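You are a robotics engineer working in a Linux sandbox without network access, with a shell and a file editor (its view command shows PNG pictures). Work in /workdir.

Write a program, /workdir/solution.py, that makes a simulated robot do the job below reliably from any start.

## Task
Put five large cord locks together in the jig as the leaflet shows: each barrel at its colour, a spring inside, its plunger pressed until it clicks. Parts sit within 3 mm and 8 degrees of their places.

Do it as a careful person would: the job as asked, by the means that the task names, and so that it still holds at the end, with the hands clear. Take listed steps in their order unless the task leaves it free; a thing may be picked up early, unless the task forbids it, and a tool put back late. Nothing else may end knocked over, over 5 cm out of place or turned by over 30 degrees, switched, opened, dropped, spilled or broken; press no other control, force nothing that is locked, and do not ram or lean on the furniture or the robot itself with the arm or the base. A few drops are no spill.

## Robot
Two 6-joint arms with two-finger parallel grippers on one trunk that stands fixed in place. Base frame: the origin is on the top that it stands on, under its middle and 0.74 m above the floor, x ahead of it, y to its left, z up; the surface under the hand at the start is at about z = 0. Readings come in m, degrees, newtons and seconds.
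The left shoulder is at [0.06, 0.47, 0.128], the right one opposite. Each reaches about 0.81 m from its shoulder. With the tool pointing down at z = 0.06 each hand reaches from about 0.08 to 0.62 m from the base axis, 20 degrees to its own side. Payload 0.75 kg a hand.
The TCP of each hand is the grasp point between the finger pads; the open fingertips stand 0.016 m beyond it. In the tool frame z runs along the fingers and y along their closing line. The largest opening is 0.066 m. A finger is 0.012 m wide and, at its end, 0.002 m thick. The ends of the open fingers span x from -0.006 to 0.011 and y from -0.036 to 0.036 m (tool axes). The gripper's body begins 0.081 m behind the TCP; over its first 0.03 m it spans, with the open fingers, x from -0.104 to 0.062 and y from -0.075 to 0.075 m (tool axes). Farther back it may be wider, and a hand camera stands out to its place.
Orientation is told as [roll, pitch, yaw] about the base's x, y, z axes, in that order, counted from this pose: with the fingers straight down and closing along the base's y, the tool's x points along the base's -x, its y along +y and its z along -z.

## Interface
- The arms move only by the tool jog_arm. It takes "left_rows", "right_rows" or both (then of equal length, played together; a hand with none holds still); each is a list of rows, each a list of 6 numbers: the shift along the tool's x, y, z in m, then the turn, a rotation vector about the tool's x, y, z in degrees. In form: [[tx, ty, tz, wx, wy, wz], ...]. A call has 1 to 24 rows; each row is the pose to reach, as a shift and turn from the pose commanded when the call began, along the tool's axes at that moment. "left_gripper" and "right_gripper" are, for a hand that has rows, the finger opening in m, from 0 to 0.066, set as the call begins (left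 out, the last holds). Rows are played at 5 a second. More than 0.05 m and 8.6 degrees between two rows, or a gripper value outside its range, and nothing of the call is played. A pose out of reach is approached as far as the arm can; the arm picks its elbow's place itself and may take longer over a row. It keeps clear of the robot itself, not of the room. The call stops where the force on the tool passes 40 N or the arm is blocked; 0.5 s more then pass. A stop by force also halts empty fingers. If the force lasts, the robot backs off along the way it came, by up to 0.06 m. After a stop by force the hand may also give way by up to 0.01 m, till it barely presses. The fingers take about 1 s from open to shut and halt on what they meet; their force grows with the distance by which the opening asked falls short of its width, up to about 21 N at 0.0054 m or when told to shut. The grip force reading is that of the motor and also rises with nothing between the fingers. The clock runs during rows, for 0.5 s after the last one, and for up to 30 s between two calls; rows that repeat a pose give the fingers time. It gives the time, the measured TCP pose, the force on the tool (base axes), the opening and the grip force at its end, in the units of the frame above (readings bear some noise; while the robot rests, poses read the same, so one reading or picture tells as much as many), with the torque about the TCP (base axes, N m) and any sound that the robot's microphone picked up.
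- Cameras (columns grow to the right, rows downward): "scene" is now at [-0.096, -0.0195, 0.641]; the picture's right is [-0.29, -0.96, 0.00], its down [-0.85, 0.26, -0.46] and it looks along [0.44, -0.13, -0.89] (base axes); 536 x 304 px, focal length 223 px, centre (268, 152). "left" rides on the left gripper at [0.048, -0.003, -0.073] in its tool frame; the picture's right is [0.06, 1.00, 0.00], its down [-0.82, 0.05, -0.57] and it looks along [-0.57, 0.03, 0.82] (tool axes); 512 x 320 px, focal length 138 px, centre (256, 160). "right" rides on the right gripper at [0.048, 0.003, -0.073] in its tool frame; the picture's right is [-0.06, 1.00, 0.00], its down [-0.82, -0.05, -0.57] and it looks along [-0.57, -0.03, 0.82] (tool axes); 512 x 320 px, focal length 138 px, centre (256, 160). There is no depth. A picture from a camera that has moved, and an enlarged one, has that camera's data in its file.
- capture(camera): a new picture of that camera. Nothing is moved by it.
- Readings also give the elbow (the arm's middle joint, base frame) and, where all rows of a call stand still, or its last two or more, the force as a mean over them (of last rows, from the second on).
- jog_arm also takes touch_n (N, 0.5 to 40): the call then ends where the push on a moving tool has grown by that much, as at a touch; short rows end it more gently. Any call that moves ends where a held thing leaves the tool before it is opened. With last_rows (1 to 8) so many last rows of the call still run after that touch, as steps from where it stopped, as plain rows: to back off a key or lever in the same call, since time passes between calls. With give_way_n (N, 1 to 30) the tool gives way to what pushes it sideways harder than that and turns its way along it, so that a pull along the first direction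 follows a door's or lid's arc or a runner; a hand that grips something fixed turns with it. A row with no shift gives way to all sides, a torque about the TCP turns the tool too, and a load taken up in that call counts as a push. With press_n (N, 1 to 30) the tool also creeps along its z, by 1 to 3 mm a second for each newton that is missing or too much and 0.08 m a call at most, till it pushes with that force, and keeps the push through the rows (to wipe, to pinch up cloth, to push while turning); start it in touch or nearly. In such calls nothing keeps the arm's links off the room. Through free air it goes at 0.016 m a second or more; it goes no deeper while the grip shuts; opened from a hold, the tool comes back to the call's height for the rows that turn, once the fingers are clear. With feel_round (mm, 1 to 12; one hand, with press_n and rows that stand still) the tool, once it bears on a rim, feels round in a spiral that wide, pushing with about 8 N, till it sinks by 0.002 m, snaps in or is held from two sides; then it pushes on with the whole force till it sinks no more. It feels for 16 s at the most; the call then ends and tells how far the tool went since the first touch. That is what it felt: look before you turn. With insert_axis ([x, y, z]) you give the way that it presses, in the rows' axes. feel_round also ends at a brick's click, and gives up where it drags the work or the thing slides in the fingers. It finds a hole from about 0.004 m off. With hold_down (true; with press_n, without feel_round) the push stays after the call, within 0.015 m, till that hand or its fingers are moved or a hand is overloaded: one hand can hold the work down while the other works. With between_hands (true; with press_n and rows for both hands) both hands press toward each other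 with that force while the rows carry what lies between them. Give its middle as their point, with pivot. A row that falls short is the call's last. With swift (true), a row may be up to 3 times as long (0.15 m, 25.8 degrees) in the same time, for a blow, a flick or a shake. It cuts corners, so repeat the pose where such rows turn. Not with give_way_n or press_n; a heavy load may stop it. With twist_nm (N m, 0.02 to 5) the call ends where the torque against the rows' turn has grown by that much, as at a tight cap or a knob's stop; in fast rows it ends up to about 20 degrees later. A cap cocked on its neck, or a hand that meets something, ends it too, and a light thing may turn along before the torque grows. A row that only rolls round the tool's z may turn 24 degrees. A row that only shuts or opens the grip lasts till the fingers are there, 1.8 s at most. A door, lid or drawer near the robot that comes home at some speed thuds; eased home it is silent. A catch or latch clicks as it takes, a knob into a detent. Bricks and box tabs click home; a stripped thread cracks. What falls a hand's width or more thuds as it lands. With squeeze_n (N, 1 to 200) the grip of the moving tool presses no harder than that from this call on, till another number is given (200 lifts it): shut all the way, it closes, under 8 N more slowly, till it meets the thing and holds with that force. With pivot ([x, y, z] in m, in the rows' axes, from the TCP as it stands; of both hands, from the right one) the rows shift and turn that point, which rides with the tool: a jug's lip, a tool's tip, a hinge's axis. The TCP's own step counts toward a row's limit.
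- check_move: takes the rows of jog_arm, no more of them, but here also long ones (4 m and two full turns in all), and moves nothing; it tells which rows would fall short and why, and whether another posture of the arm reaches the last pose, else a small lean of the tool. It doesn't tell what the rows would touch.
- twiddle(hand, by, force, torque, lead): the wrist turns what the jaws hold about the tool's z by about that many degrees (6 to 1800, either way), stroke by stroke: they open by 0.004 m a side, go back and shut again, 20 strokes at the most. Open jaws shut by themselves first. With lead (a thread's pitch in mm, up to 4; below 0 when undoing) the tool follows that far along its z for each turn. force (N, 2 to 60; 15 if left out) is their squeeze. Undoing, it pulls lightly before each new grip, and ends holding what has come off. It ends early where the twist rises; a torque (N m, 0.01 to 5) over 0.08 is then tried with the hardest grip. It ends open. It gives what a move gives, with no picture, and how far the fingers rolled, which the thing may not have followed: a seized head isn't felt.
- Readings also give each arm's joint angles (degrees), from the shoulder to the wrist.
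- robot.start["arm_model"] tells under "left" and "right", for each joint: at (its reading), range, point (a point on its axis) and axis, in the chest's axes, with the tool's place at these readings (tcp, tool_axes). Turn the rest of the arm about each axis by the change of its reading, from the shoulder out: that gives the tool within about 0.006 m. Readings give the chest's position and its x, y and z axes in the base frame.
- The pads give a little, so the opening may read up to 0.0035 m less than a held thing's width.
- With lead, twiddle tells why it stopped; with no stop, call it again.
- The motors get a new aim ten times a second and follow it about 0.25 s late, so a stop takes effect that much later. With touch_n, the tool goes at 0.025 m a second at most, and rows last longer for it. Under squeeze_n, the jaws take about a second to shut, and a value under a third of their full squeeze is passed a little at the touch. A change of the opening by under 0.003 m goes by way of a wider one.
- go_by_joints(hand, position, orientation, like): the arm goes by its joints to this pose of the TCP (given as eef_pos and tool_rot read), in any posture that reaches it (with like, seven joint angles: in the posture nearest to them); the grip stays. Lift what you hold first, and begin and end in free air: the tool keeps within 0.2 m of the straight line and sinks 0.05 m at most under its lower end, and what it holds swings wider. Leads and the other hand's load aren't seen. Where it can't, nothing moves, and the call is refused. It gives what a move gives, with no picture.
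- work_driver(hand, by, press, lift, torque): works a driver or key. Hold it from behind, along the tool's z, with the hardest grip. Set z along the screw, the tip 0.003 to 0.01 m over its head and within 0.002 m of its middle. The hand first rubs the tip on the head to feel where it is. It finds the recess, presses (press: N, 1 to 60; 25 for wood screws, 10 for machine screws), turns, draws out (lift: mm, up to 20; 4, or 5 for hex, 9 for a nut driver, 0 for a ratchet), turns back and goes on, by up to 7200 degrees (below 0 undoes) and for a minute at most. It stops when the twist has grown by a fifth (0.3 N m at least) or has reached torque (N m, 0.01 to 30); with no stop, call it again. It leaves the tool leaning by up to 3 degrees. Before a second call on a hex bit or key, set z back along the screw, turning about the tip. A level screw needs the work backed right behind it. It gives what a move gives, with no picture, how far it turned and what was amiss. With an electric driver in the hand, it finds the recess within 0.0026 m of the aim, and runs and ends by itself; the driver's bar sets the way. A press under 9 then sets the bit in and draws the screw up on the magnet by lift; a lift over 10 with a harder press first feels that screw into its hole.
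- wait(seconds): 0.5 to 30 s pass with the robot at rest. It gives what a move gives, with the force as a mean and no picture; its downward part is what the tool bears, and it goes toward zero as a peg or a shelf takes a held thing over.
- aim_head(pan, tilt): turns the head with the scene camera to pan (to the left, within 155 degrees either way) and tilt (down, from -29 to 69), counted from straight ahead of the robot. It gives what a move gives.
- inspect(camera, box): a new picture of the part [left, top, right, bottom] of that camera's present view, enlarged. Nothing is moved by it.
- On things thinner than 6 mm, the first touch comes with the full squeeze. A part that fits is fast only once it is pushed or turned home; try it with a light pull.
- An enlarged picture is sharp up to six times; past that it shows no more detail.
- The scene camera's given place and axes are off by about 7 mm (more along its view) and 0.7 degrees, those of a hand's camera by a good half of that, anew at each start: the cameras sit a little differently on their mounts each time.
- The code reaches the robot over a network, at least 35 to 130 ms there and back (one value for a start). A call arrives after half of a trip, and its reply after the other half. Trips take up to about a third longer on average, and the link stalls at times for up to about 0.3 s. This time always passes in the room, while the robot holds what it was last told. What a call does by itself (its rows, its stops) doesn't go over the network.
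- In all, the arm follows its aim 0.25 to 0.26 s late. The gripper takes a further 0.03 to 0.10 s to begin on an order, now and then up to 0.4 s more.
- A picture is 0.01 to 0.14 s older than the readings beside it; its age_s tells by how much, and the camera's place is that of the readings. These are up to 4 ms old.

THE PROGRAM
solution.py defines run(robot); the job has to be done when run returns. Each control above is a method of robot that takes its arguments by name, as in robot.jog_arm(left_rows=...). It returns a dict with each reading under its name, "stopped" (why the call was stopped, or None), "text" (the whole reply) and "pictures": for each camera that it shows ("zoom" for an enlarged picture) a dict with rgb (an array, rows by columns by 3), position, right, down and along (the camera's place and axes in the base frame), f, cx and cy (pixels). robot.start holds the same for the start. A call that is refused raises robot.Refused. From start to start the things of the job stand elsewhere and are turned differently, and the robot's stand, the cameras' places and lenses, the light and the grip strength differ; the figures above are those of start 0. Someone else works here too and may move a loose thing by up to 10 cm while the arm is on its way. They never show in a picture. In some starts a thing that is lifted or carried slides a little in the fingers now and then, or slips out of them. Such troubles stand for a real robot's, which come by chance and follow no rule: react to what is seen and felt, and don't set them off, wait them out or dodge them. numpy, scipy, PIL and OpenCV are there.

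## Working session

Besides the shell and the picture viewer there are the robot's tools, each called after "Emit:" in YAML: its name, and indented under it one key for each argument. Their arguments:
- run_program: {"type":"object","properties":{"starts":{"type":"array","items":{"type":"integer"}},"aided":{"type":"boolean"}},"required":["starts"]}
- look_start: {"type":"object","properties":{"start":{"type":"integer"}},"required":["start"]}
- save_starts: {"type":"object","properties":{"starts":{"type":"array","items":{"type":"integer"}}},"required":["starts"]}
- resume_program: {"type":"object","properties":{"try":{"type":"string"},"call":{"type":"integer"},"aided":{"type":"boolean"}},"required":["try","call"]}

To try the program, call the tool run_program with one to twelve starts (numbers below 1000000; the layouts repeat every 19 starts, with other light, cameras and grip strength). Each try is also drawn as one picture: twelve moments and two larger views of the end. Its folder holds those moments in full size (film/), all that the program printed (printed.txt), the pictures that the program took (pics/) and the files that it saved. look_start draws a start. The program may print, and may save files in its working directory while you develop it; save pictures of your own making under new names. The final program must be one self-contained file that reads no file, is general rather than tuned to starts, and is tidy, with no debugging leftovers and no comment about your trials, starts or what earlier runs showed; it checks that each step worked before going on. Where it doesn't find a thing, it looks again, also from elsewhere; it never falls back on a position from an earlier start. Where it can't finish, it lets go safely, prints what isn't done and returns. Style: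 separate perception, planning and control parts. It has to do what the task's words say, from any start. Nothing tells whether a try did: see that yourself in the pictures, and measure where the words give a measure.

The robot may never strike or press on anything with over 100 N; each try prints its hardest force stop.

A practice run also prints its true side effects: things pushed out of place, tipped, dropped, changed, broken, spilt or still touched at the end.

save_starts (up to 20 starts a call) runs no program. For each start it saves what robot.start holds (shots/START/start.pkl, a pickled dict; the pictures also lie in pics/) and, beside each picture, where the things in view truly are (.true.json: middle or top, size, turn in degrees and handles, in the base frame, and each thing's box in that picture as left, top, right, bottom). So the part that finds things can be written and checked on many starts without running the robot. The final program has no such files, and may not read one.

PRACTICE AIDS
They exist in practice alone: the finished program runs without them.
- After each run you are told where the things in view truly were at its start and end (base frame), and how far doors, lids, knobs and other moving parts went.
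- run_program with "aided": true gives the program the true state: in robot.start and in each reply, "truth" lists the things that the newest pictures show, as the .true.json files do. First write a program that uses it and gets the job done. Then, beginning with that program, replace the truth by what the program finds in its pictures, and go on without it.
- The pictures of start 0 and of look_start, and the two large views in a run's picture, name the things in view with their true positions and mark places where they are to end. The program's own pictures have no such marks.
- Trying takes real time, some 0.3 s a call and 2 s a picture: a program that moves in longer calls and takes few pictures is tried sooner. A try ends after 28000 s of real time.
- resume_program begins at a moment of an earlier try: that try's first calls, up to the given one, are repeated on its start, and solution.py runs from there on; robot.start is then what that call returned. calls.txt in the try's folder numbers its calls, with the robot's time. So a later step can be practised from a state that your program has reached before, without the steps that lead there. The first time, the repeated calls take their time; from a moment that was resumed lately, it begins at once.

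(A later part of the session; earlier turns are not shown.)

```bash
cd /workdir; cat src/30_view.py src/35_calib.py
```

```text
# ----------------------------------------------------------------------------------
# Perception: fitting shapes to the edges in a picture
# ----------------------------------------------------------------------------------

def camera_pose(picture):
    axes = np.array([picture[name] for name in ("right", "down", "along")]).T
    return pose(picture["position"], Rotation.from_matrix(axes).as_matrix())


class View:
    """A picture with its camera: `read` is where the robot puts it, `place` where it is."""

    def __init__(self, picture, rig, joints=None, read=None):
        self.rgb, self.f = np.asarray(picture["rgb"]), picture["f"]
        self.centre = np.array([picture["cx"], picture["cy"]]) - 0.5
        self.size = np.array(self.rgb.shape[1::-1])
        self.rig, self.joints = rig, joints
        self.read = camera_pose(picture) if read is None else read
        self.tone = cv2.GaussianBlur(16 * np.sqrt(self.rgb.astype(np.float32) + 8), (0, 0), 0.8)
        self.covered = np.zeros(self.rgb.shape[:2], np.uint8)
        self.update()

    def update(self):
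        self.place = self.rig.place(self.read, self.joints)
        self.back = inverse(self.place)

    def part(self, pixel, reach):
        """The same view, cut down to the surroundings of a pixel."""
        low = np.clip(np.round(pixel - reach), 0, self.size - 8).astype(int)
        high = np.clip(np.round(pixel + reach), low + 8, self.size).astype(int)
        part, window = copy.copy(self), (slice(low[1], high[1]), slice(low[0], high[0]))
        part.rgb, part.tone, part.covered = self.rgb[window], self.tone[window], self.covered[window]
        part.centre, part.size = self.centre - low, high - low
        return part

    def pixels(self, points):
        local = carry(self.back, points)
        return local[..., :2] / np.maximum(local[..., 2:], MM) * self.f + self.centre

    def ground(self, pixels, z=0.0):
        """Where the sight lines of these pixels come down to the height z."""
        slopes = (np.asarray(pixels) - self.centre) / self.f
        rays = np.insert(slopes, 2, 1.0, axis=-1) @ self.place[:3, :3].T
        eye = self.place[:3, 3]
        return eye + rays * (z - eye[2]) / np.minimum(rays[..., 2:], -1e-3)

    def scale(self, T):
        """Pixels to a metre at this pose."""
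        return self.f / norm(T[:3, 3] - self.place[:3, 3])

    def box(self, points, margin):
        """The part of the picture that holds these points, at most six times enlarged."""
        pixels = np.clip(self.pixels(points), 0, self.size)
        pad = margin * self.scale(pose(np.mean(points, 0)))
        low, high = pixels.min(0) - pad, pixels.max(0) + pad
        size = self.size * np.clip(((high - low) / self.size).max(), 1 / 6, 1)
        corner = np.clip((low + high - size) / 2, 0, self.size - size)
        return np.round(np.r_[corner, corner + size]).astype(int).tolist()

    def hull(self, points):
        """The outline of that part of a convex lump which lies before the camera."""
        depths = carry(self.back, points)[:, 2] - 10 * MM
        ahead, behind = depths > 0, depths <= 0
        shares = depths[ahead, None] / (depths[ahead, None] - depths[behind])
        cuts = points[ahead, None] + shares[..., None] * (points[behind] - points[ahead, None])
        corners = self.pixels(np.concatenate([points[ahead], cuts.reshape(-1, 3)]))
        return cv2.convexHull(np.round(corners).astype(np.int32)) if ahead.any() else None

    def cover(self, shape, T, margin=1.0 * MM):
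        """Leave out what lies behind this shape."""
        width = int(min(2 * margin * self.scale(T) + 3, 60))
        for lump in shape.lumps:
            hull = self.hull(carry(T, lump))
            if hull is not None:
                cv2.fillConvexPoly(self.covered, hull, 1)
                cv2.polylines(self.covered, [hull], True, 1, width)

    def cover_all_but(self, points):
        window = cv2.fillConvexPoly(np.zeros_like(self.covered), self.hull(points), 1)
        self.covered[cv2.erode(window, np.ones((5, 5))) == 0] = 1

    def shows(self, pixels):
        inside = ((pixels > 3) & (pixels < self.size - 4)).all(-1)
        index = np.where(inside[..., None], pixels + 0.5, 0).astype(int)
        return inside & (self.covered[index[..., 1], index[..., 0]] == 0)

    def shows_most(self, found):
        return self.shows(self.outline(found.shape, found.pose)[1]).mean() > 0.7

    def sample(self, image, pixels):
        grid = pixels.astype(np.float32).reshape(len(pixels), -1, 2)
        values = cv2.remap(image, grid, None, cv2.INTER_LINEAR, borderMode=cv2.BORDER_REPLICATE)
        return values.reshape(*pixels.shape[:-1], -1)

    def contrast(self, points):
        """How much the tones at these points differ."""
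        tones = self.sample(self.tone, self.pixels(points))
        return np.percentile(norm(tones - np.median(tones, 0)), 85)

    def outline(self, shape, T):
        """The edge points of a shape that face the camera, their pixels and their normals."""
        seen = shape.seen(carry(inverse(T), self.place[:3, 3]))
        points = shape.points[seen]
        pixels = self.pixels(carry(T, points))
        tangents = unit(self.pixels(carry(T, points + 1e-4 * shape.tangents[seen])) - pixels)
        return points, pixels, tangents[:, ::-1] * (1, -1)

    def steps(self, pixels, normals, reach):
        """The steps in colour along each normal: how far off they lie, and how strong."""
        offsets = np.arange(-reach - 1, reach + 1.01, 0.5)
        across = offsets[None, :, None, None] * normals[:, None, None]
        along = np.array([-2.0, 0, 2])[:, None] * (normals[:, ::-1] * (-1, 1))[:, None, None]
        profile = self.sample(self.tone, pixels[:, None, None] + across + along).mean(2)
        slope = norm(profile[:, 2:] - profile[:, :-2])
        a, b, c = slope[:, :-2], slope[:, 1:-1], slope[:, 2:]
        peak = (b > a) & (b >= c)
        where = offsets[2:-2] + 0.25 * (a - c) / np.minimum(a - 2 * b + c, -1e-6)
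        return np.where(peak, where, 0), np.where(peak, b, 0)

    def motion(self, T, points, normals):
        """How fast edge points move along their normals as the pose is nudged."""
        local = carry(self.back @ T, points)
        depth = local[:, 2:]
        push = np.c_[normals, -(normals * local[:, :2] / depth).sum(1)] * self.f / depth
        push = push @ (self.back @ T)[:3, :3]
        return np.c_[push, np.cross(points, push)]


class Fit(NamedTuple):
    shape: Shape
    pose: np.ndarray
    quality: float
    covariance: np.ndarray


def fit(view, shape, guess, slack, blurs=(4, 2.5, 1.5, 1), start=None, faint=5.0):
    """Pull a shape onto the picture's edges; slack tells how far it may be from the guess."""
    T, prior = guess if start is None else start, np.diag(slack ** -2.0)
    for blur in blurs:
        points, pixels, normals = view.outline(shape, T)
        shown = view.shows(pixels)
        if shown.sum() < 12:
            return Fit(shape, guess, 0.0, np.diag(slack ** 2))
        points, pixels, normals = points[shown], pixels[shown], normals[shown]
        where, strength = view.steps(pixels, normals, int(3 * blur + 1))
        strength = strength ** 2 / (strength ** 2 + faint ** 2)
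        for _ in range(6):
            gaps = where - ((view.pixels(carry(T, points)) - pixels) * normals).sum(1)[:, None]
            match = strength * np.exp(-0.5 * (gaps / blur) ** 2)
            total = match.sum(1)
            weight = total / (total + 0.2) * min(1, 100 / len(points)) / blur ** 4
            gap = (match * gaps).sum(1) / (total + 1e-9)
            J = view.motion(T, points, normals)
            H = J.T @ (J * weight[:, None]) + prior
            T = T @ nudge(np.linalg.solve(H, J.T @ (weight * gap) - prior @ difference(guess, T)))
    return Fit(shape, T, match.max(1).mean(), np.linalg.inv(H))


def edge_maps(tone, blur, faint):
    """For eight directions, how near each pixel is to an edge of that direction."""
    gx, gy = cv2.Sobel(tone, cv2.CV_32F, 1, 0) / 8, cv2.Sobel(tone, cv2.CV_32F, 0, 1) / 8
    xx, xy, yy = (cv2.GaussianBlur(v.sum(2), (0, 0), 1.0) for v in (gx * gx, gx * gy, gy * gy))
    disc = cv2.getStructuringElement(cv2.MORPH_ELLIPSE, (2 * int(blur) + 1,) * 2)
    maps = []
    for angle in np.arange(8) * np.pi / 4:
        power = np.maximum((xx - yy) * np.cos(angle) + 2 * xy * np.sin(angle), 0)
        edge = power / (power + faint ** 2) * (power / (xx + yy + 1e-6)) ** 2
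        maps.append(cv2.GaussianBlur(cv2.dilate(edge.astype(np.float32), disc), (0, 0), blur / 2))
    return np.array(maps)


def search(view, shape, starts, reach, slack, blur=3.0, faint=5.0, keep=3, loyalty=0.0):
    """Slide a shape from each start over a grid that reaches so far; the best fit.

    The fit that stays at the first start is favoured by the loyalty.
    """
    step = 1.5 * blur / view.scale(starts[0])
    extent = norm(shape.points).max() + max(reach)
    if view.size.max() > 600:
        view = view.part(view.pixels(starts[0][:3, 3]), 1.3 * extent * view.scale(starts[0]))
    maps = edge_maps(view.tone, blur, faint)
    counts = np.ceil(np.array(reach) / (step * np.array([1, 1, 2]))).astype(int)
    axes = [np.linspace(-r, r, 2 * n + 1) for r, n in zip(reach, counts)]
    shifts = np.stack(np.meshgrid(*axes), -1).reshape(-1, 3)
    found = []
    for T in starts:
        points, _, normals = view.outline(shape, T)
        every = slice(None, None, len(points) // 120 + 1)
        ways = np.round(np.arctan2(normals[every, 1], normals[every, 0]) * 8 / np.pi).astype(int) % 8
        pixels = view.pixels(carry(T, points[every]) + shifts[:, None])
        shown = view.shows(pixels)
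        index = np.where(shown[..., None], pixels + 0.5, 0).astype(int)
        scores = np.where(shown, maps[ways, index[..., 1], index[..., 0]], 0.2).mean(1)
        found.append((scores.max(), pose(shifts[scores.argmax()]) @ T))
    found.sort(key=lambda item: -item[0])
    blurs = (1.3 * blur, blur, (blur + 1) / 2, 1.3, 1)
    fits = [fit(view, shape, T, slack, blurs, faint=faint) for _, T in found[:keep]]
    stay = fit(view, shape, starts[0], slack, blurs[1:], faint=faint)
    return max(fits + [stay], key=lambda f: f.quality + loyalty * (f is stay))


# ----------------------------------------------------------------------------------
# Perception: where the cameras and the hands truly are
# ----------------------------------------------------------------------------------

class Chain:
    """The six joints of an arm, from the robot's own model of it."""

    def __init__(self, start, side):
        model = start["arm_model"][side]
        self.used = [i for i, (low, high) in enumerate(model["range"]) if high > low]
        self.home, self.limits = (np.array(model[key])[self.used] * DEG for key in ("at", "range"))
        self.points = np.array(model["point"])[self.used] + start["chest position"]
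        self.axes = unit(np.array(model["axis"])[self.used])
        axes = Rotation.from_matrix(np.array(model["tool_axes"]).T).as_matrix()
        self.tool = pose(np.add(model["tcp"], start["chest position"]), axes)
        self.shoulder = self.points[1]

    def walk(self, joints):
        """The tool's pose, and each joint's point and axis."""
        R, shift, points, axes = np.eye(3), np.zeros(3), [], []
        for point, axis, angle in zip(self.points, self.axes, joints - self.home):
            points.append(R @ point + shift)
            axes.append(R @ axis)
            R = R @ turn(axis * angle)
            shift = points[-1] - R @ point
        return pose(shift, R) @ self.tool, np.array(points), np.array(axes)

    def forward(self, joints):
        return self.walk(joints)[0]

    def jacobian(self, joints):
        T, points, axes = self.walk(joints)
        return T, np.c_[np.cross(axes, T[:3, 3] - points), axes].T

    def solve(self, target, joints=None):
        """The joint angles for a pose of the tool, or None."""
        if joints is None:
            joints = self.home.copy()
            now, then = (T[:2, 3] - self.shoulder[:2] for T in (self.tool, target))
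            swing = wrap(np.arctan2(then[1], then[0]) - np.arctan2(now[1], now[0]))
            joints[0] += swing * self.axes[0, 2]
            joints[5] += wrap(yaw_of(target) - yaw_of(self.tool) - swing) * np.sign(self.axes[5, 2])
        for _ in range(40):
            T, J = self.jacobian(joints)
            gap = np.r_[target[:3, 3] - T[:3, 3], turn_vector(target[:3, :3] @ T[:3, :3].T)]
            if abs(gap).max() < 1e-6:
                return wrap(joints)
            step = np.linalg.solve(J.T @ J + 1e-7 * np.eye(6), J.T @ gap)
            joints = joints + step * min(1, 0.3 / abs(step).max())
            joints[2] = max(joints[2], self.limits[2, 0])
        return None

    def room(self, joints):
        """How far each joint is from its nearer limit; nothing if the pose has no solution."""
        if joints is None:
            return np.zeros(6)
        return np.minimum(joints - self.limits[:, 0], self.limits[:, 1] - joints)

    def levers(self, joints):
        """About how hard the arm's own weight turns each joint."""
        T, points, axes = self.walk(joints)
        masses = np.array([points[2], (points[2] + points[4]) / 2, (points[4] + T[:3, 3]) / 2])
        borne = np.array([[1, 1, 1], [1, 1, 1], [0, 1, 1], [0, 0, 1], [0, 0, 1], [0, 0, 0]])
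        arms = ((borne * (0.25, 0.35, 0.4))[..., None] * (masses - points[:, None])).sum(1)
        return axes[:, 1] * arms[:, 0] - axes[:, 0] * arms[:, 1]


class Rig:
    """A camera's flaws: how it sits and, on an arm, the joints' offsets and their sag."""

    def __init__(self, chain=None):
        self.chain = chain
        if chain is None:
            slack = spread((7, 7, 12), 0.8)
        else:
            slack = np.r_[spread((3, 3, 6), 0.6), np.full(6, 2.5 * DEG), np.full(4, 5 * DEG)]
        self.flaws, self.expected = np.zeros(len(slack)), np.zeros(len(slack))
        self.trust = np.diag(slack ** -2.0)

    def offsets(self, joints, flaws=None):
        flaws = self.flaws if flaws is None else flaws
        return flaws[6:12] + np.r_[0, flaws[12:], 0] * self.chain.levers(joints)

    def correction(self, joints, flaws=None):
        """What leads from a pose as read to the true one."""
        true = self.chain.forward(joints + self.offsets(joints, flaws))
        return true @ inverse(self.chain.forward(joints))

    def place(self, read, joints, flaws=None):
        flaws = self.flaws if flaws is None else flaws
        seated = read @ nudge(flaws[:6])
        return seated if self.chain is None else self.correction(joints, flaws) @ seated

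    def seat(self, mount, seen, covariance):
        """Take in where the camera has seen its own fingers."""
        J = np.array([difference(np.eye(4), mount @ nudge(d) @ inverse(mount))
                      for d in 1e-5 * np.eye(6)]) / 1e-5
        trust = J @ np.linalg.inv(covariance + np.diag(spread(0.2, 0.2) ** 2)) @ J.T
        pull = self.trust[:6, :6] @ self.expected[:6] + trust @ difference(mount, inverse(seen))
        self.trust[:6, :6] += trust
        self.expected[:6] = self.flaws[:6] = np.linalg.solve(self.trust[:6, :6], pull)


class Sighting:
    """How a camera saw something that stands on the table at an x, y and yaw."""

    def __init__(self, view, landmark, found, values):
        self.rig, self.read, self.joints = view.rig, view.read, view.joints
        self.landmark, self.seen = landmark, view.back @ found.pose
        self.oblong = found.shape is not SPRING
        covariance = 2 * found.covariance + np.diag(spread(0.3, 0.15) ** 2)
        self.weight = np.linalg.inv(np.linalg.cholesky(covariance))
        changed = [self.misfit(values + d) for d in 1e-5 * np.eye(len(values))]
        self.slopes = (np.array(changed) - self.misfit(values)) / 1e-5

    def misfit(self, values):
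        seen = self.rig.place(self.read, self.joints, values[3:]) @ self.seen
        yaw = yaw_of(seen) + wrap(values[2] - yaw_of(seen), np.pi) * self.oblong
        return self.weight @ difference(seen, flat(values[0], values[1], 0, yaw))


class Calibration:
    """Finds the flaws that make all sightings agree on things standing on the table."""

    def __init__(self, rigs):
        self.rigs, self.sightings, self.landmarks = rigs, [], {}

    def record(self, view, landmark, found):
        seen = np.r_[found.pose[:2, 3], yaw_of(found.pose)]
        self.landmarks.setdefault(landmark, seen)
        self.sightings.append(Sighting(view, landmark, found, np.r_[seen, view.rig.flaws]))

    def add(self, view, landmark, found):
        """Learn from a fit, and give its pose as it then stands."""
        self.record(view, landmark, found)
        self.solve()
        view.update()
        return self.latest(landmark)

    def latest(self, landmark):
        """Where the last sighting puts a thing, by all that is known now."""
        s = [s for s in self.sightings if s.landmark is landmark][-1]
        return s.rig.place(s.read, s.joints) @ s.seen

    def solve(self, rounds=5):
        blocks = {**{rig: rig.flaws for rig in self.rigs}, **self.landmarks}
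        ends = np.cumsum([len(block) for block in blocks.values()])
        slots = {key: np.arange(end - len(blocks[key]), end) for key, end in zip(blocks, ends)}
        for _ in range(rounds):
            H, pull = np.eye(ends[-1]), np.zeros(ends[-1])
            for rig in self.rigs:
                H[np.ix_(slots[rig], slots[rig])] += rig.trust
                pull[slots[rig]] += rig.trust @ (rig.expected - rig.flaws)
            for s in self.sightings:
                slot = np.r_[slots[s.landmark], slots[s.rig]]
                misfit = s.misfit(np.r_[blocks[s.landmark], s.rig.flaws])
                belief = 1 / np.sqrt(1 + misfit @ misfit / 9)
                H[np.ix_(slot, slot)] += belief * s.slopes @ s.slopes.T
                pull[slot] -= belief * s.slopes @ misfit
            step = np.linalg.solve(H, pull)
            for key, block in blocks.items():
                block += step[slots[key]]
```

```bash
cd /workdir; cat src/40_find.py src/45_bench.py
```

```text
# ----------------------------------------------------------------------------------
# Perception: finding the things on the table
# ----------------------------------------------------------------------------------

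# Log ratios red to green and green to blue, less those of the table. Metal counts as white.
TINTS = {"red": (0.85, -0.35), "yellow": (0.05, 0.75), "green": (-0.7, 0.05),
         "blue": (-0.65, -0.8), "white": (-0.17, -0.26)}
TABLE = np.array([(x, y, 0) for x in np.linspace(0.08, 0.45, 20) for y in np.linspace(-0.35, 0.35, 30)])


def chroma(rgb):
    logs = np.log(cv2.GaussianBlur(rgb, (0, 0), 1.0).astype(np.float32) + 12)
    return logs[..., :2] - logs[..., 1:]


def colour_names(tints):
    """For each tint the index of its colour, or -1 for the table."""
    references = np.array([TINTS[colour] for colour in COLOURS], np.float32)
    along = tints @ unit(references).T
    best = along.argmax(-1)
    strength = along.max(-1) / norm(references)[best]
    white = COLOURS.index("white")
    best = np.where((best == COLOURS.index("blue")) & (strength < 0.6), white, best)
    best = np.where((best == white) & (along[..., white] > 0.62), COLOURS.index("blue"), best)
    return np.where(along.max(-1) > np.where(best == white, 0.13, 0.33), best, -1)


def silhouette(view, shape, T, window):
    mask = np.zeros(view.covered[window].shape, np.uint8)
    for lump in shape.lumps:
        corners = view.pixels(carry(T, lump)) - (window[1].start, window[0].start)
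        cv2.fillConvexPoly(mask, cv2.convexHull(np.round(corners * 8).astype(np.int32)), 1, shift=3)
    return mask


def disc(size):
    return cv2.getStructuringElement(cv2.MORPH_ELLIPSE, (int(size) | 1,) * 2)


def filling(view, shape, T, mask):
    """How much better a mask fills a shape's silhouette than the band round it."""
    band = 4 * MM * view.scale(T)
    corners = view.pixels(carry(T, shape.corners))
    low = np.clip(corners.min(0) - band, 0, view.size - 2).astype(int)
    high = np.clip(corners.max(0) + band, low + 1, view.size).astype(int)
    window = slice(low[1], high[1]), slice(low[0], high[0])
    inside, free = silhouette(view, shape, T, window), view.covered[window] == 0
    round_it = cv2.dilate(inside, disc(2 * band)) - cv2.dilate(inside, disc(band / 2))
    within, outside = (mask[window][(area > 0) & free] for area in (inside, round_it))
    return within.sum() / max(len(within), 0.5 * inside.sum(), 1) - outside.sum() / max(len(outside), 1)


def tint_at(view, points):
    """The tint that most of these points have, or None if they don't show."""
    pixels = view.pixels(points)
    pixels = pixels[view.shows(pixels)]
    return np.median(view.sample(chroma(view.rgb), pixels), 0) if len(pixels) else None


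def colour_gaps(tint):
    """How unlike each of the five colours a tint is."""
    references = np.array([TINTS[colour] for colour in COLOURS])
    shares = np.clip(references @ tint / norm(references) ** 2, 0.6, 2.5)
    return norm(tint - shares[:, None] * references)


def headings(shape, T, step):
    """A pose on the table, turned to every heading in which the part looks different."""
    widest = (0 if shape is SPRING else 90 - step / 2) if stands(T) else 180
    return turned(T, fan(widest, step), shape.middle)


class Survey:
    """Finds things anywhere in a view of the table, first by colour and then by shape."""

    CELL = 4 * MM
    GRID = np.stack(np.meshgrid(np.arange(-0.12, 0.7, CELL), np.arange(-0.62, 0.62, CELL)), -1)

    def __init__(self, view):
        self.view, self.tint = view, tint_at(view, TABLE)
        self.names = colour_names(chroma(view.rgb) - self.tint)

    def plan(self, z, mask):
        """A mask of the picture, laid out on the level at this height; 1 where it doesn't show."""
        pixels = self.view.pixels(np.insert(self.GRID, 2, z, -1))
        inside = ((pixels > 0) & (pixels < self.view.size)).all(-1)
        return np.where(inside, self.view.sample(mask.astype(np.float32), pixels)[..., 0], 1)

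    def places(self, shape):
        """The likeliest places of the grey jig or of the dark plate."""
        cell, (*half, top) = self.CELL, shape.lumps[0].max(0)
        light = self.view.tone.mean(2)
        dark = light < 0.85 * np.median(self.view.sample(light, self.view.pixels(TABLE)))
        other = self.plan(top, dark if shape is PLATE else self.names >= 0)
        offsets, peaks = np.stack(np.meshgrid(*[np.arange(-36, 37) * cell] * 2), -1), []
        for yaw in np.arange(0, 180, 4) * DEG:
            outside = (abs(offsets @ turn((0, 0, yaw))[:2, :2]) - half).max(-1)
            inner, rim = outside < 0, (outside > cell) & (outside < 4 * cell)
            score = cv2.filter2D(other, -1, (inner / inner.sum() - rim / rim.sum()).astype(np.float32))
            best = (score == cv2.dilate(score, disc(15))) & (score > 0.2)
            for row, column in np.argwhere(best[12:-12, 30:-30]) + (12, 30):
                peaks.append((score[row, column], flat(*self.GRID[row, column], 0, yaw)))
        places = []
        for _, T in sorted(peaks, key=lambda peak: -peak[0]):
            if all(norm(T[:2, 3] - P[:2, 3]) > 0.03 for P in places):
                places.append(T)
        return places[:5]

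    def blocks(self, shape, last, fallen):
        """Fits of the jig or the plate, also at its last place. A fallen one may lean on something."""
        places = [T for place in self.places(shape) for T in turned(place, (0, 180))]
        fits = []
        for T in places + [levelled(last)] if last is not None else places:
            fits.append(search(self.view, shape, turned(T, fan(3, 1)), (0.014, 0.014, 0),
                               spread(10, (1, 1, 3)), keep=2))
            for roll in fan(48, 12) if fallen else ():
                perched = raised(T, 0.02) @ pose(rotation=turn((roll * DEG, 0, 0)))
                fits.append(search(self.view, shape, turned(perched, fan(4, 2)), (0.024, 0.024, 0.018),
                                   spread(10, 5), keep=1))
        return [f for f in fits if f.quality > 0.38 and self.view.shows_most(f)]

    def tab_colours(self, plate):
        """The colours of the plate's tabs, from its small hole to its large one."""
        patches = [carry(plate, oblong(5, 2, PLATE_TOP, x, -18.3) * MM) for x in POCKETS]
        gaps = np.array([colour_gaps(tint_at(self.view, patch) - self.tint) for patch in patches])
        order = min(itertools.permutations(range(5)), key=lambda p: gaps[range(5), p].sum())
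        return [COLOURS[i] for i in order]

    def backdrop(self):
        """For each row of the grid, the x at which the leaflet or the wall begins."""
        filled = cv2.morphologyEx(self.plan(0, self.names >= 0), cv2.MORPH_CLOSE, np.ones((3, 3)))
        large = cv2.morphologyEx(cv2.medianBlur(filled, 5), cv2.MORPH_OPEN, np.ones((25, 25)))
        ahead = (large > 0.5) & (self.GRID[..., 0] > 0.25)
        return cv2.erode(np.where(ahead, self.GRID[..., 0], 1.0).min(1), np.ones((9, 1))).ravel()

    def clutter(self):
        """The points of the table that bear something which is not covered in the view."""
        strange = (self.names >= 0) & (self.view.covered == 0)
        return self.GRID[cv2.erode(self.plan(0, strange), np.ones((2, 2))) > 0.5]

    def spots(self, mask, size):
        """The places where a patch of about this size stands out of a mask."""
        pixels = size * self.view.scale(pose(self.view.ground(self.view.size / 2)))
        inner, outer = (cv2.GaussianBlur(mask, (0, 0), pixels * s) for s in (0.3, 0.8))
        score = inner - outer
        peaks = (score == cv2.dilate(score, disc(pixels))) & (score > 0.22) & (inner > 0.5)
        return [pixel for pixel in np.argwhere(peaks)[:, ::-1]
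                if (abs(self.view.ground(pixel)[:2] - (0.28, 0)) < (0.34, 0.6)).all()]

    def identify(self, shape, rest, mask, pixel):
        T = flat(*self.view.ground(pixel, carry(rest, shape.middle)[2])[:2]) @ rest
        view = self.view.part(pixel, 45 * MM * self.view.scale(T))
        slack = in_axes(rest, spread((10, 10, 2), (1, 1, 10)))
        found = search(view, shape, headings(shape, T, 15), (7 * MM, 7 * MM, 0), slack, blur=1.5)
        quality = found.quality * filling(self.view, shape, found.pose, mask)
        return found._replace(quality=quality * (1 if stands(rest) else 0.9))

    def parts(self, colour, shapes, fallen):
        """The best way to account for these shapes among the patches of one colour."""
        mask = ((self.names == COLOURS.index(colour)) & (self.view.covered == 0)).astype(np.float32)
        finds = [self.identify(shape, rest, mask, pixel) for shape in set(shapes)
                 for rest in [np.eye(4)] + [lying(shape)] * fallen
                 for pixel in self.spots(mask, shape.size[0] + 1 * MM)]
        finds = sorted((f for f in finds if f.quality > 0.3), key=lambda f: -f.quality)

        def gather(first):
            chosen = []
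            for f in [first] + finds:
                room = sum(c.shape is f.shape for c in chosen) < shapes.count(f.shape)
                if room and all(norm(f.pose[:2, 3] - c.pose[:2, 3]) > 13 * MM for c in chosen):
                    chosen.append(f)
            return chosen
        return max(map(gather, finds), key=lambda fs: sum(f.quality for f in fs), default=[])


# ----------------------------------------------------------------------------------
# Perception: what is known of the bench, and the pictures that keep it true
# ----------------------------------------------------------------------------------

class Thing:
    """A thing of the job: where it is, and where in the jig it belongs (in millimetres)."""

    def __init__(self, shape, colour=None, seat=(0, 0, 0)):
        self.shape, self.colour, self.seat = shape, colour, np.array(seat) * MM
        self.pose, self.flaw, self.tries, self.misses = None, None, 0, []
        self.in_jig = self.clicked = self.done = False
        self.renew()

    def renew(self):
        """Earlier sightings no longer tell where it is."""
        self.landmark = object()

    @property
    def may_have_fallen(self):
        return self.tries > 1

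    def __str__(self):
        if self.shape is SPRING:
            return f"spring for the {self.colour} lock"
        return f"{self.colour or ''} {self.shape.name}".strip()


def panorama(robot, camera, rig, joints=None):
    """Three quarters of a camera's view, enlarged and pieced together; of a hand's, the upper ones."""
    height, width = robot.start["pictures"][camera]["rgb"].shape[:2]
    w, h = width // 4, height // 4
    top = h // 2 if joints is None else 0
    tiles = [[robot.inspect(camera=camera, box=[x, y, x + w, y + h])["pictures"]["zoom"]
              for x in range(0, 4 * w, w)] for y in range(top, 3 * h, h)]
    rgb = np.vstack([np.hstack([tile["rgb"] for tile in row]) for row in tiles])
    return View({**tiles[0][0], "rgb": rgb}, rig, joints)


class Bench:
    """Keeps track of the jig and the parts."""

    def __init__(self, robot, arms):
        self.robot, self.rig = robot, Rig()
        self.calibration = Calibration([self.rig] + [arm.rig for arm in arms])
        self.jig, self.plate = Thing(BASE), Thing(PLATE, seat=(0, -ROW, BASE_TOP))
        self.parts = [self.plate]
        self.backdrop = self.clutter = None

    def add_locks(self, colours):
        for shape, z in ((BARREL, 0), (SPRING, SPRING_SEAT), (PLUNGER, PLUNGER_SEAT)):
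            self.parts += [Thing(shape, colour, (x, 0, BASE_TOP + z))
                           for colour, x in zip(colours, POCKETS)]

    def mate(self, thing, shape):
        """The part of this shape that belongs to the same lock."""
        return next(part for part in self.parts if part.shape is shape and part.colour == thing.colour)

    def assembly(self, shown=lambda thing: True):
        """The jig with what stands in it, showing the edges of some of these things."""
        things = [part for part in self.parts if part.in_jig and part.shape is not SPRING]
        members = [(BASE, np.zeros(3))] + [(thing.shape, thing.seat) for thing in things]
        return Assembly(members, [i for i, thing in enumerate([self.jig] + things) if shown(thing)])

    def record(self, thing, in_jig):
        thing.in_jig, thing.done, thing.pose = in_jig, False, None
        self.jig.shape = self.assembly()

    def standing(self):
        return [thing for thing in [self.jig] + self.parts if thing.pose is not None]

    def scene(self, pan, tilt):
        self.robot.aim_head(pan=pan, tilt=tilt)
        self.robot.wait(seconds=1)
        return panorama(self.robot, "scene", self.rig)

    def survey(self, view):
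        """Go over a view of the whole table for the jig and for all parts that are not in it."""
        survey = Survey(view)
        if self.backdrop is None:
            self.backdrop = survey.backdrop()
        blocks = [thing for thing in (self.jig, self.plate) if not thing.in_jig]
        for thing in blocks:
            self.place_block(survey, thing)
        if len(self.parts) == 1:
            self.add_locks(survey.tab_colours(self.plate.pose))
        for thing in blocks:
            view.cover(thing.shape, thing.pose)
        self.place_parts(survey, [part for part in self.parts[1:] if not part.in_jig])
        self.refresh()
        self.clutter = survey.clutter()

    def place_block(self, survey, thing):
        """Take the best fit of the jig or the plate, wary of the leaflet's drawings."""
        def merit(found):
            stayed = thing.pose is not None and (abs(difference(thing.pose, found.pose)) < spread(10, 5)).all()
            return found.quality + 0.1 * stayed - 0.15 * (self.room_ahead(found.pose[:3, 3]) < 0)
        finds = survey.blocks(thing.shape, thing.pose, thing.may_have_fallen)
        if not finds:
            raise Trouble(f"the {thing} isn't in sight")
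        thing.renew()
        self.take_in(survey.view, thing, max(finds, key=merit))

    def take_in(self, view, thing, found):
        """Note where a thing has been found; if it stands on the table, that serves the calibration."""
        if thing.tries and not stands(found.pose):
            thing.renew()
            thing.pose = found.pose
        else:
            thing.pose = self.calibration.add(view, thing.landmark, found)

    def seek(self, view):
        """Go over a further view for the parts that are still missing."""
        pixels = np.stack(np.meshgrid(*map(np.arange, view.size)), -1)
        view.covered[self.room_ahead(view.ground(pixels)) < 0] = 1
        for thing in self.standing():
            view.cover(thing.shape, thing.pose, 4 * MM)
        self.place_parts(Survey(view), [p for p in self.parts[1:] if not p.in_jig and p.pose is None])

    def room_ahead(self, points):
        """How far these points are in front of the leaflet or the wall."""
        return np.interp(points[..., 1], Survey.GRID[:, 0, 1], self.backdrop) - points[..., 0]

    def overview(self, arm):
        view = panorama(self.robot, arm.side, arm.rig, arm.joints)
        view.cover(fingers_shape(arm.width), arm.tool)
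        return view

    def place_parts(self, survey, parts):
        for colour in COLOURS:
            group = [p for p in parts if ("white" if p.shape is SPRING else p.colour) == colour]
            fallen = any(part.may_have_fallen for part in group)
            finds = survey.parts(colour, [part.shape for part in group], fallen)
            finds.sort(key=lambda f: (inverse(self.jig.pose) @ f.pose)[0, 3])
            for part in group:
                find = next((f for f in finds if f.shape is part.shape), None)
                finds = [f for f in finds if f is not find]
                part.pose = None
                part.renew()
                if find is not None:
                    part.pose = find.pose
                    survey.view.cover(part.shape, find.pose, 5 * MM)
                if find is not None and stands(find.pose):
                    rough = find.covariance + np.diag(spread(1, 3) ** 2)
                    self.calibration.record(survey.view, part.landmark, find._replace(covariance=rough))

    def refresh(self):
        """Bring all places up to date with the calibration."""
        for thing in self.standing():
            if thing.landmark in self.calibration.landmarks:
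                x, y, yaw = self.calibration.landmarks[thing.landmark]
                thing.pose = flat(x, y, 0, yaw_of(thing.pose) + wrap(yaw - yaw_of(thing.pose), np.pi))

    def look(self, arm, points, margin):
        """A picture from a hand's camera, enlarged round these points, its fingers left out."""
        view = View(arm.lens, arm.rig, arm.joints, arm.read @ arm.mount)
        reply = self.robot.inspect(camera=arm.side, box=view.box(points, margin))
        view = View(reply["pictures"]["zoom"], arm.rig, arm.joints, view.read)
        view.cover(fingers_shape(arm.width), arm.tool, 0.5 * MM)
        return view

    def see_fingers(self, arm):
        """Measure how a camera sits on its hand, and the table's tint in its pictures."""
        fingers = fingers_shape(arm.width)
        view = self.look(arm, carry(arm.tool, fingers.points), 20 * MM)
        view.covered[:] = 0
        found = search(view, fingers, [arm.tool], (0.01, 0.01, 0.014), spread((4, 4, 6), 0.6), 3, 8)
        if found.quality < 0.6:
            raise Trouble(f"the {arm.side} camera doesn't show its fingers")
        arm.rig.seat(arm.mount, view.back @ found.pose, found.covariance)

    def see_block(self, arm, thing, reach, tilt, focus=None):
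        """Measure the jig or the plate, which lies at most so far from where it was."""
        points = thing.shape.corners if focus is None else focus
        view = self.look(arm, carry(thing.pose, points), reach)
        if arm.load:
            view.cover(arm.load.shape, arm.tool @ arm.held)
        angle = reach / 0.2 / DEG
        starts = turned(thing.pose, fan(angle, 2))
        slack = spread(np.array([1, 1, 0.6]) * reach / MM, (tilt, tilt, angle))
        found = search(view, thing.shape, starts, (reach, reach, reach / 2), slack, 4, 8)
        if found.quality < 0.42:
            raise Trouble(f"the {thing} isn't where it was")
        self.take_in(view, thing, found)

    def confirm_jig(self, arm):
        """Check that the jig has stayed where this hand last saw it."""
        jig = self.jig
        jig.pose = self.calibration.latest(jig.landmark)
        view = self.look(arm, carry(jig.pose, jig.shape.corners), 5 * MM)
        view.cover(arm.load.shape, arm.tool @ arm.held)
        found = search(view, jig.shape, [jig.pose], (0, 0, 0), spread(1.5, 0.5), 3, 8)
        if found.quality < 0.4:
            raise Trouble(f"the {jig} isn't where it was")

    def see_loose(self, arm, part, afresh):
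        """Measure a part that is not in the jig; seen afresh, it may be well off, turned or lying."""
        shape, reach = part.shape, (18 if afresh else 4) * MM
        if shape is PLATE:
            return self.see_block(arm, part, reach, 5 if part.may_have_fallen else 1)
        view = self.look(arm, carry(part.pose, shape.corners), reach + 4 * MM)
        foot, finds = flat(*carry(part.pose, shape.middle)[:2], 0, yaw_of(part.pose)), []
        for T in (foot, foot @ lying(shape)) if afresh else (part.pose,):
            starts = headings(shape, T, 6)[:None if afresh else 5]
            slack = in_axes(T, spread((10, 10, 1.5), (0.6, 0.6, 8 if len(starts) > 1 else 1)))
            finds.append(search(view, shape, starts, (reach, reach, 0), slack, 4, 4))
        found = max(finds, key=lambda f: f.quality)
        if found.quality < 0.4:
            raise Trouble(f"the {part} isn't where it was")
        self.take_in(view, part, found)

    def plate_on_pins(self):
        """Whether the plate, which has not been put there, has come down over the jig's pins."""
        corners = oblong(0.1, 0.02, 0)
        gaps = carry(inverse(self.jig.pose @ pose(self.plate.seat)) @ self.plate.pose, corners) - corners
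        return norm(gaps[:, :2]).max() < 4 * MM and gaps[:, 2].max() < (PIN_TOP - BASE_TOP - 3) * MM

    def see_load(self, arm):
        """Measure how the part sits in the fingers."""
        shape, guess = arm.load.shape, arm.tool @ arm.held
        if not arm.holds(shape):
            raise Trouble(f"the {arm.load} has slipped out of the fingers")
        view = self.look(arm, carry(guess, shape.corners), 7 * MM)
        if shape is SPRING:
            found = search(view, shape, [guess], (1.5 * MM, 1.5 * MM, 8 * MM),
                           in_axes(arm.held, spread((0.7, 0.7, 2), 0.6)), 2, 4, loyalty=0.04)
        else:
            starts = [arm.tool @ swung(angle) @ arm.held for angle in fan(12, 6)]
            found = search(view, shape, starts, (3 * MM, 3 * MM, 7 * MM),
                           in_axes(arm.held, spread((1.5, 1, 2), (1, 3, 2))), 4, 4, loyalty=0.12)
        if found.quality < 0.33:
            raise Trouble(f"the {arm.load} doesn't show in the fingers")
        arm.held = inverse(arm.tool) @ found.pose

    def see_place(self, arm, thing):
        """Look at a part's place: the view, and the jig's pose as its other members give it."""
        view = self.look(arm, carry(self.jig.pose, self.surroundings(thing)), 8 * MM)
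        others = self.assembly(lambda other: other is not thing)
        found = search(view, others, turned(self.jig.pose, fan(2, 2)), (10 * MM, 10 * MM, 5 * MM),
                       spread(5, (0.7, 0.7, 2)), 4, 8)
        if found.quality < 0.4:
            raise Trouble(f"the {self.jig} isn't where it was")
        self.jig.pose = found.pose
        return view, found.pose

    def see_seated(self, arm, thing):
        """Measure a part that has been left in the jig, and give how far it is off its seat."""
        view, T = self.see_place(arm, thing)
        found = search(view, self.assembly(lambda other: other is thing), [T], (MM, MM, 14 * MM),
                       spread((1, 1, 4), (1, 1, 0.5)), 3, 4, loyalty=0.05)
        ends = thing.seat + oblong(thing.shape.size[0] / 2 * (thing.shape is PLATE), 0, 0)
        gap = (carry(inverse(T) @ found.pose, ends) - ends)[:, 2].max()
        if found.quality < 0.4 or gap < -5 * MM:
            self.record(thing, thing.clicked)
            raise Trouble(f"the {thing} doesn't show in its place")
        thing.pose = found.pose @ pose(thing.seat)
        return gap

    def see_spring(self, arm, spring):
        """Which way along the jig a spring leans in its barrel, seen from above: -1, 0 or 1."""
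        view, T = self.see_place(arm, spring)
        view.cover_all_but(carry(T, oval(10.9, 7.9, RIM - 1, POWER, spring.seat[0] / MM) * MM))
        seat, qualities = T @ pose(spring.seat), {}
        for lean in (0, -1, 1):
            cocked = pose((-2 * MM * lean, 0, 5 * MM * abs(lean)), turn((0, 30 * DEG * lean, 0)))
            qualities[lean] = search(view, SPRING, [seat @ cocked], (MM, MM, 0), spread(1, 3), 2, 3).quality
        rings = np.concatenate([oval(r, r, SPRING_TOP) for r in (1, 2, 3, 4, 4.5, 5)]) * MM
        if max(qualities.values()) < 0.75 and view.contrast(carry(seat, rings)) < 60:
            self.record(spring, False)
            raise Trouble(f"the {spring} isn't in its barrel")
        return max(qualities, key=lambda lean: qualities[lean] + 0.06 * abs(lean))

    @staticmethod
    def surroundings(thing):
        """Points of the jig round a part's place."""
        if thing.shape is PLATE:
            return BASE.corners
        return np.concatenate([oblong(0.04, 0.03, z * MM, *thing.seat[:2]) for z in (BASE_TOP, RIM)])
```

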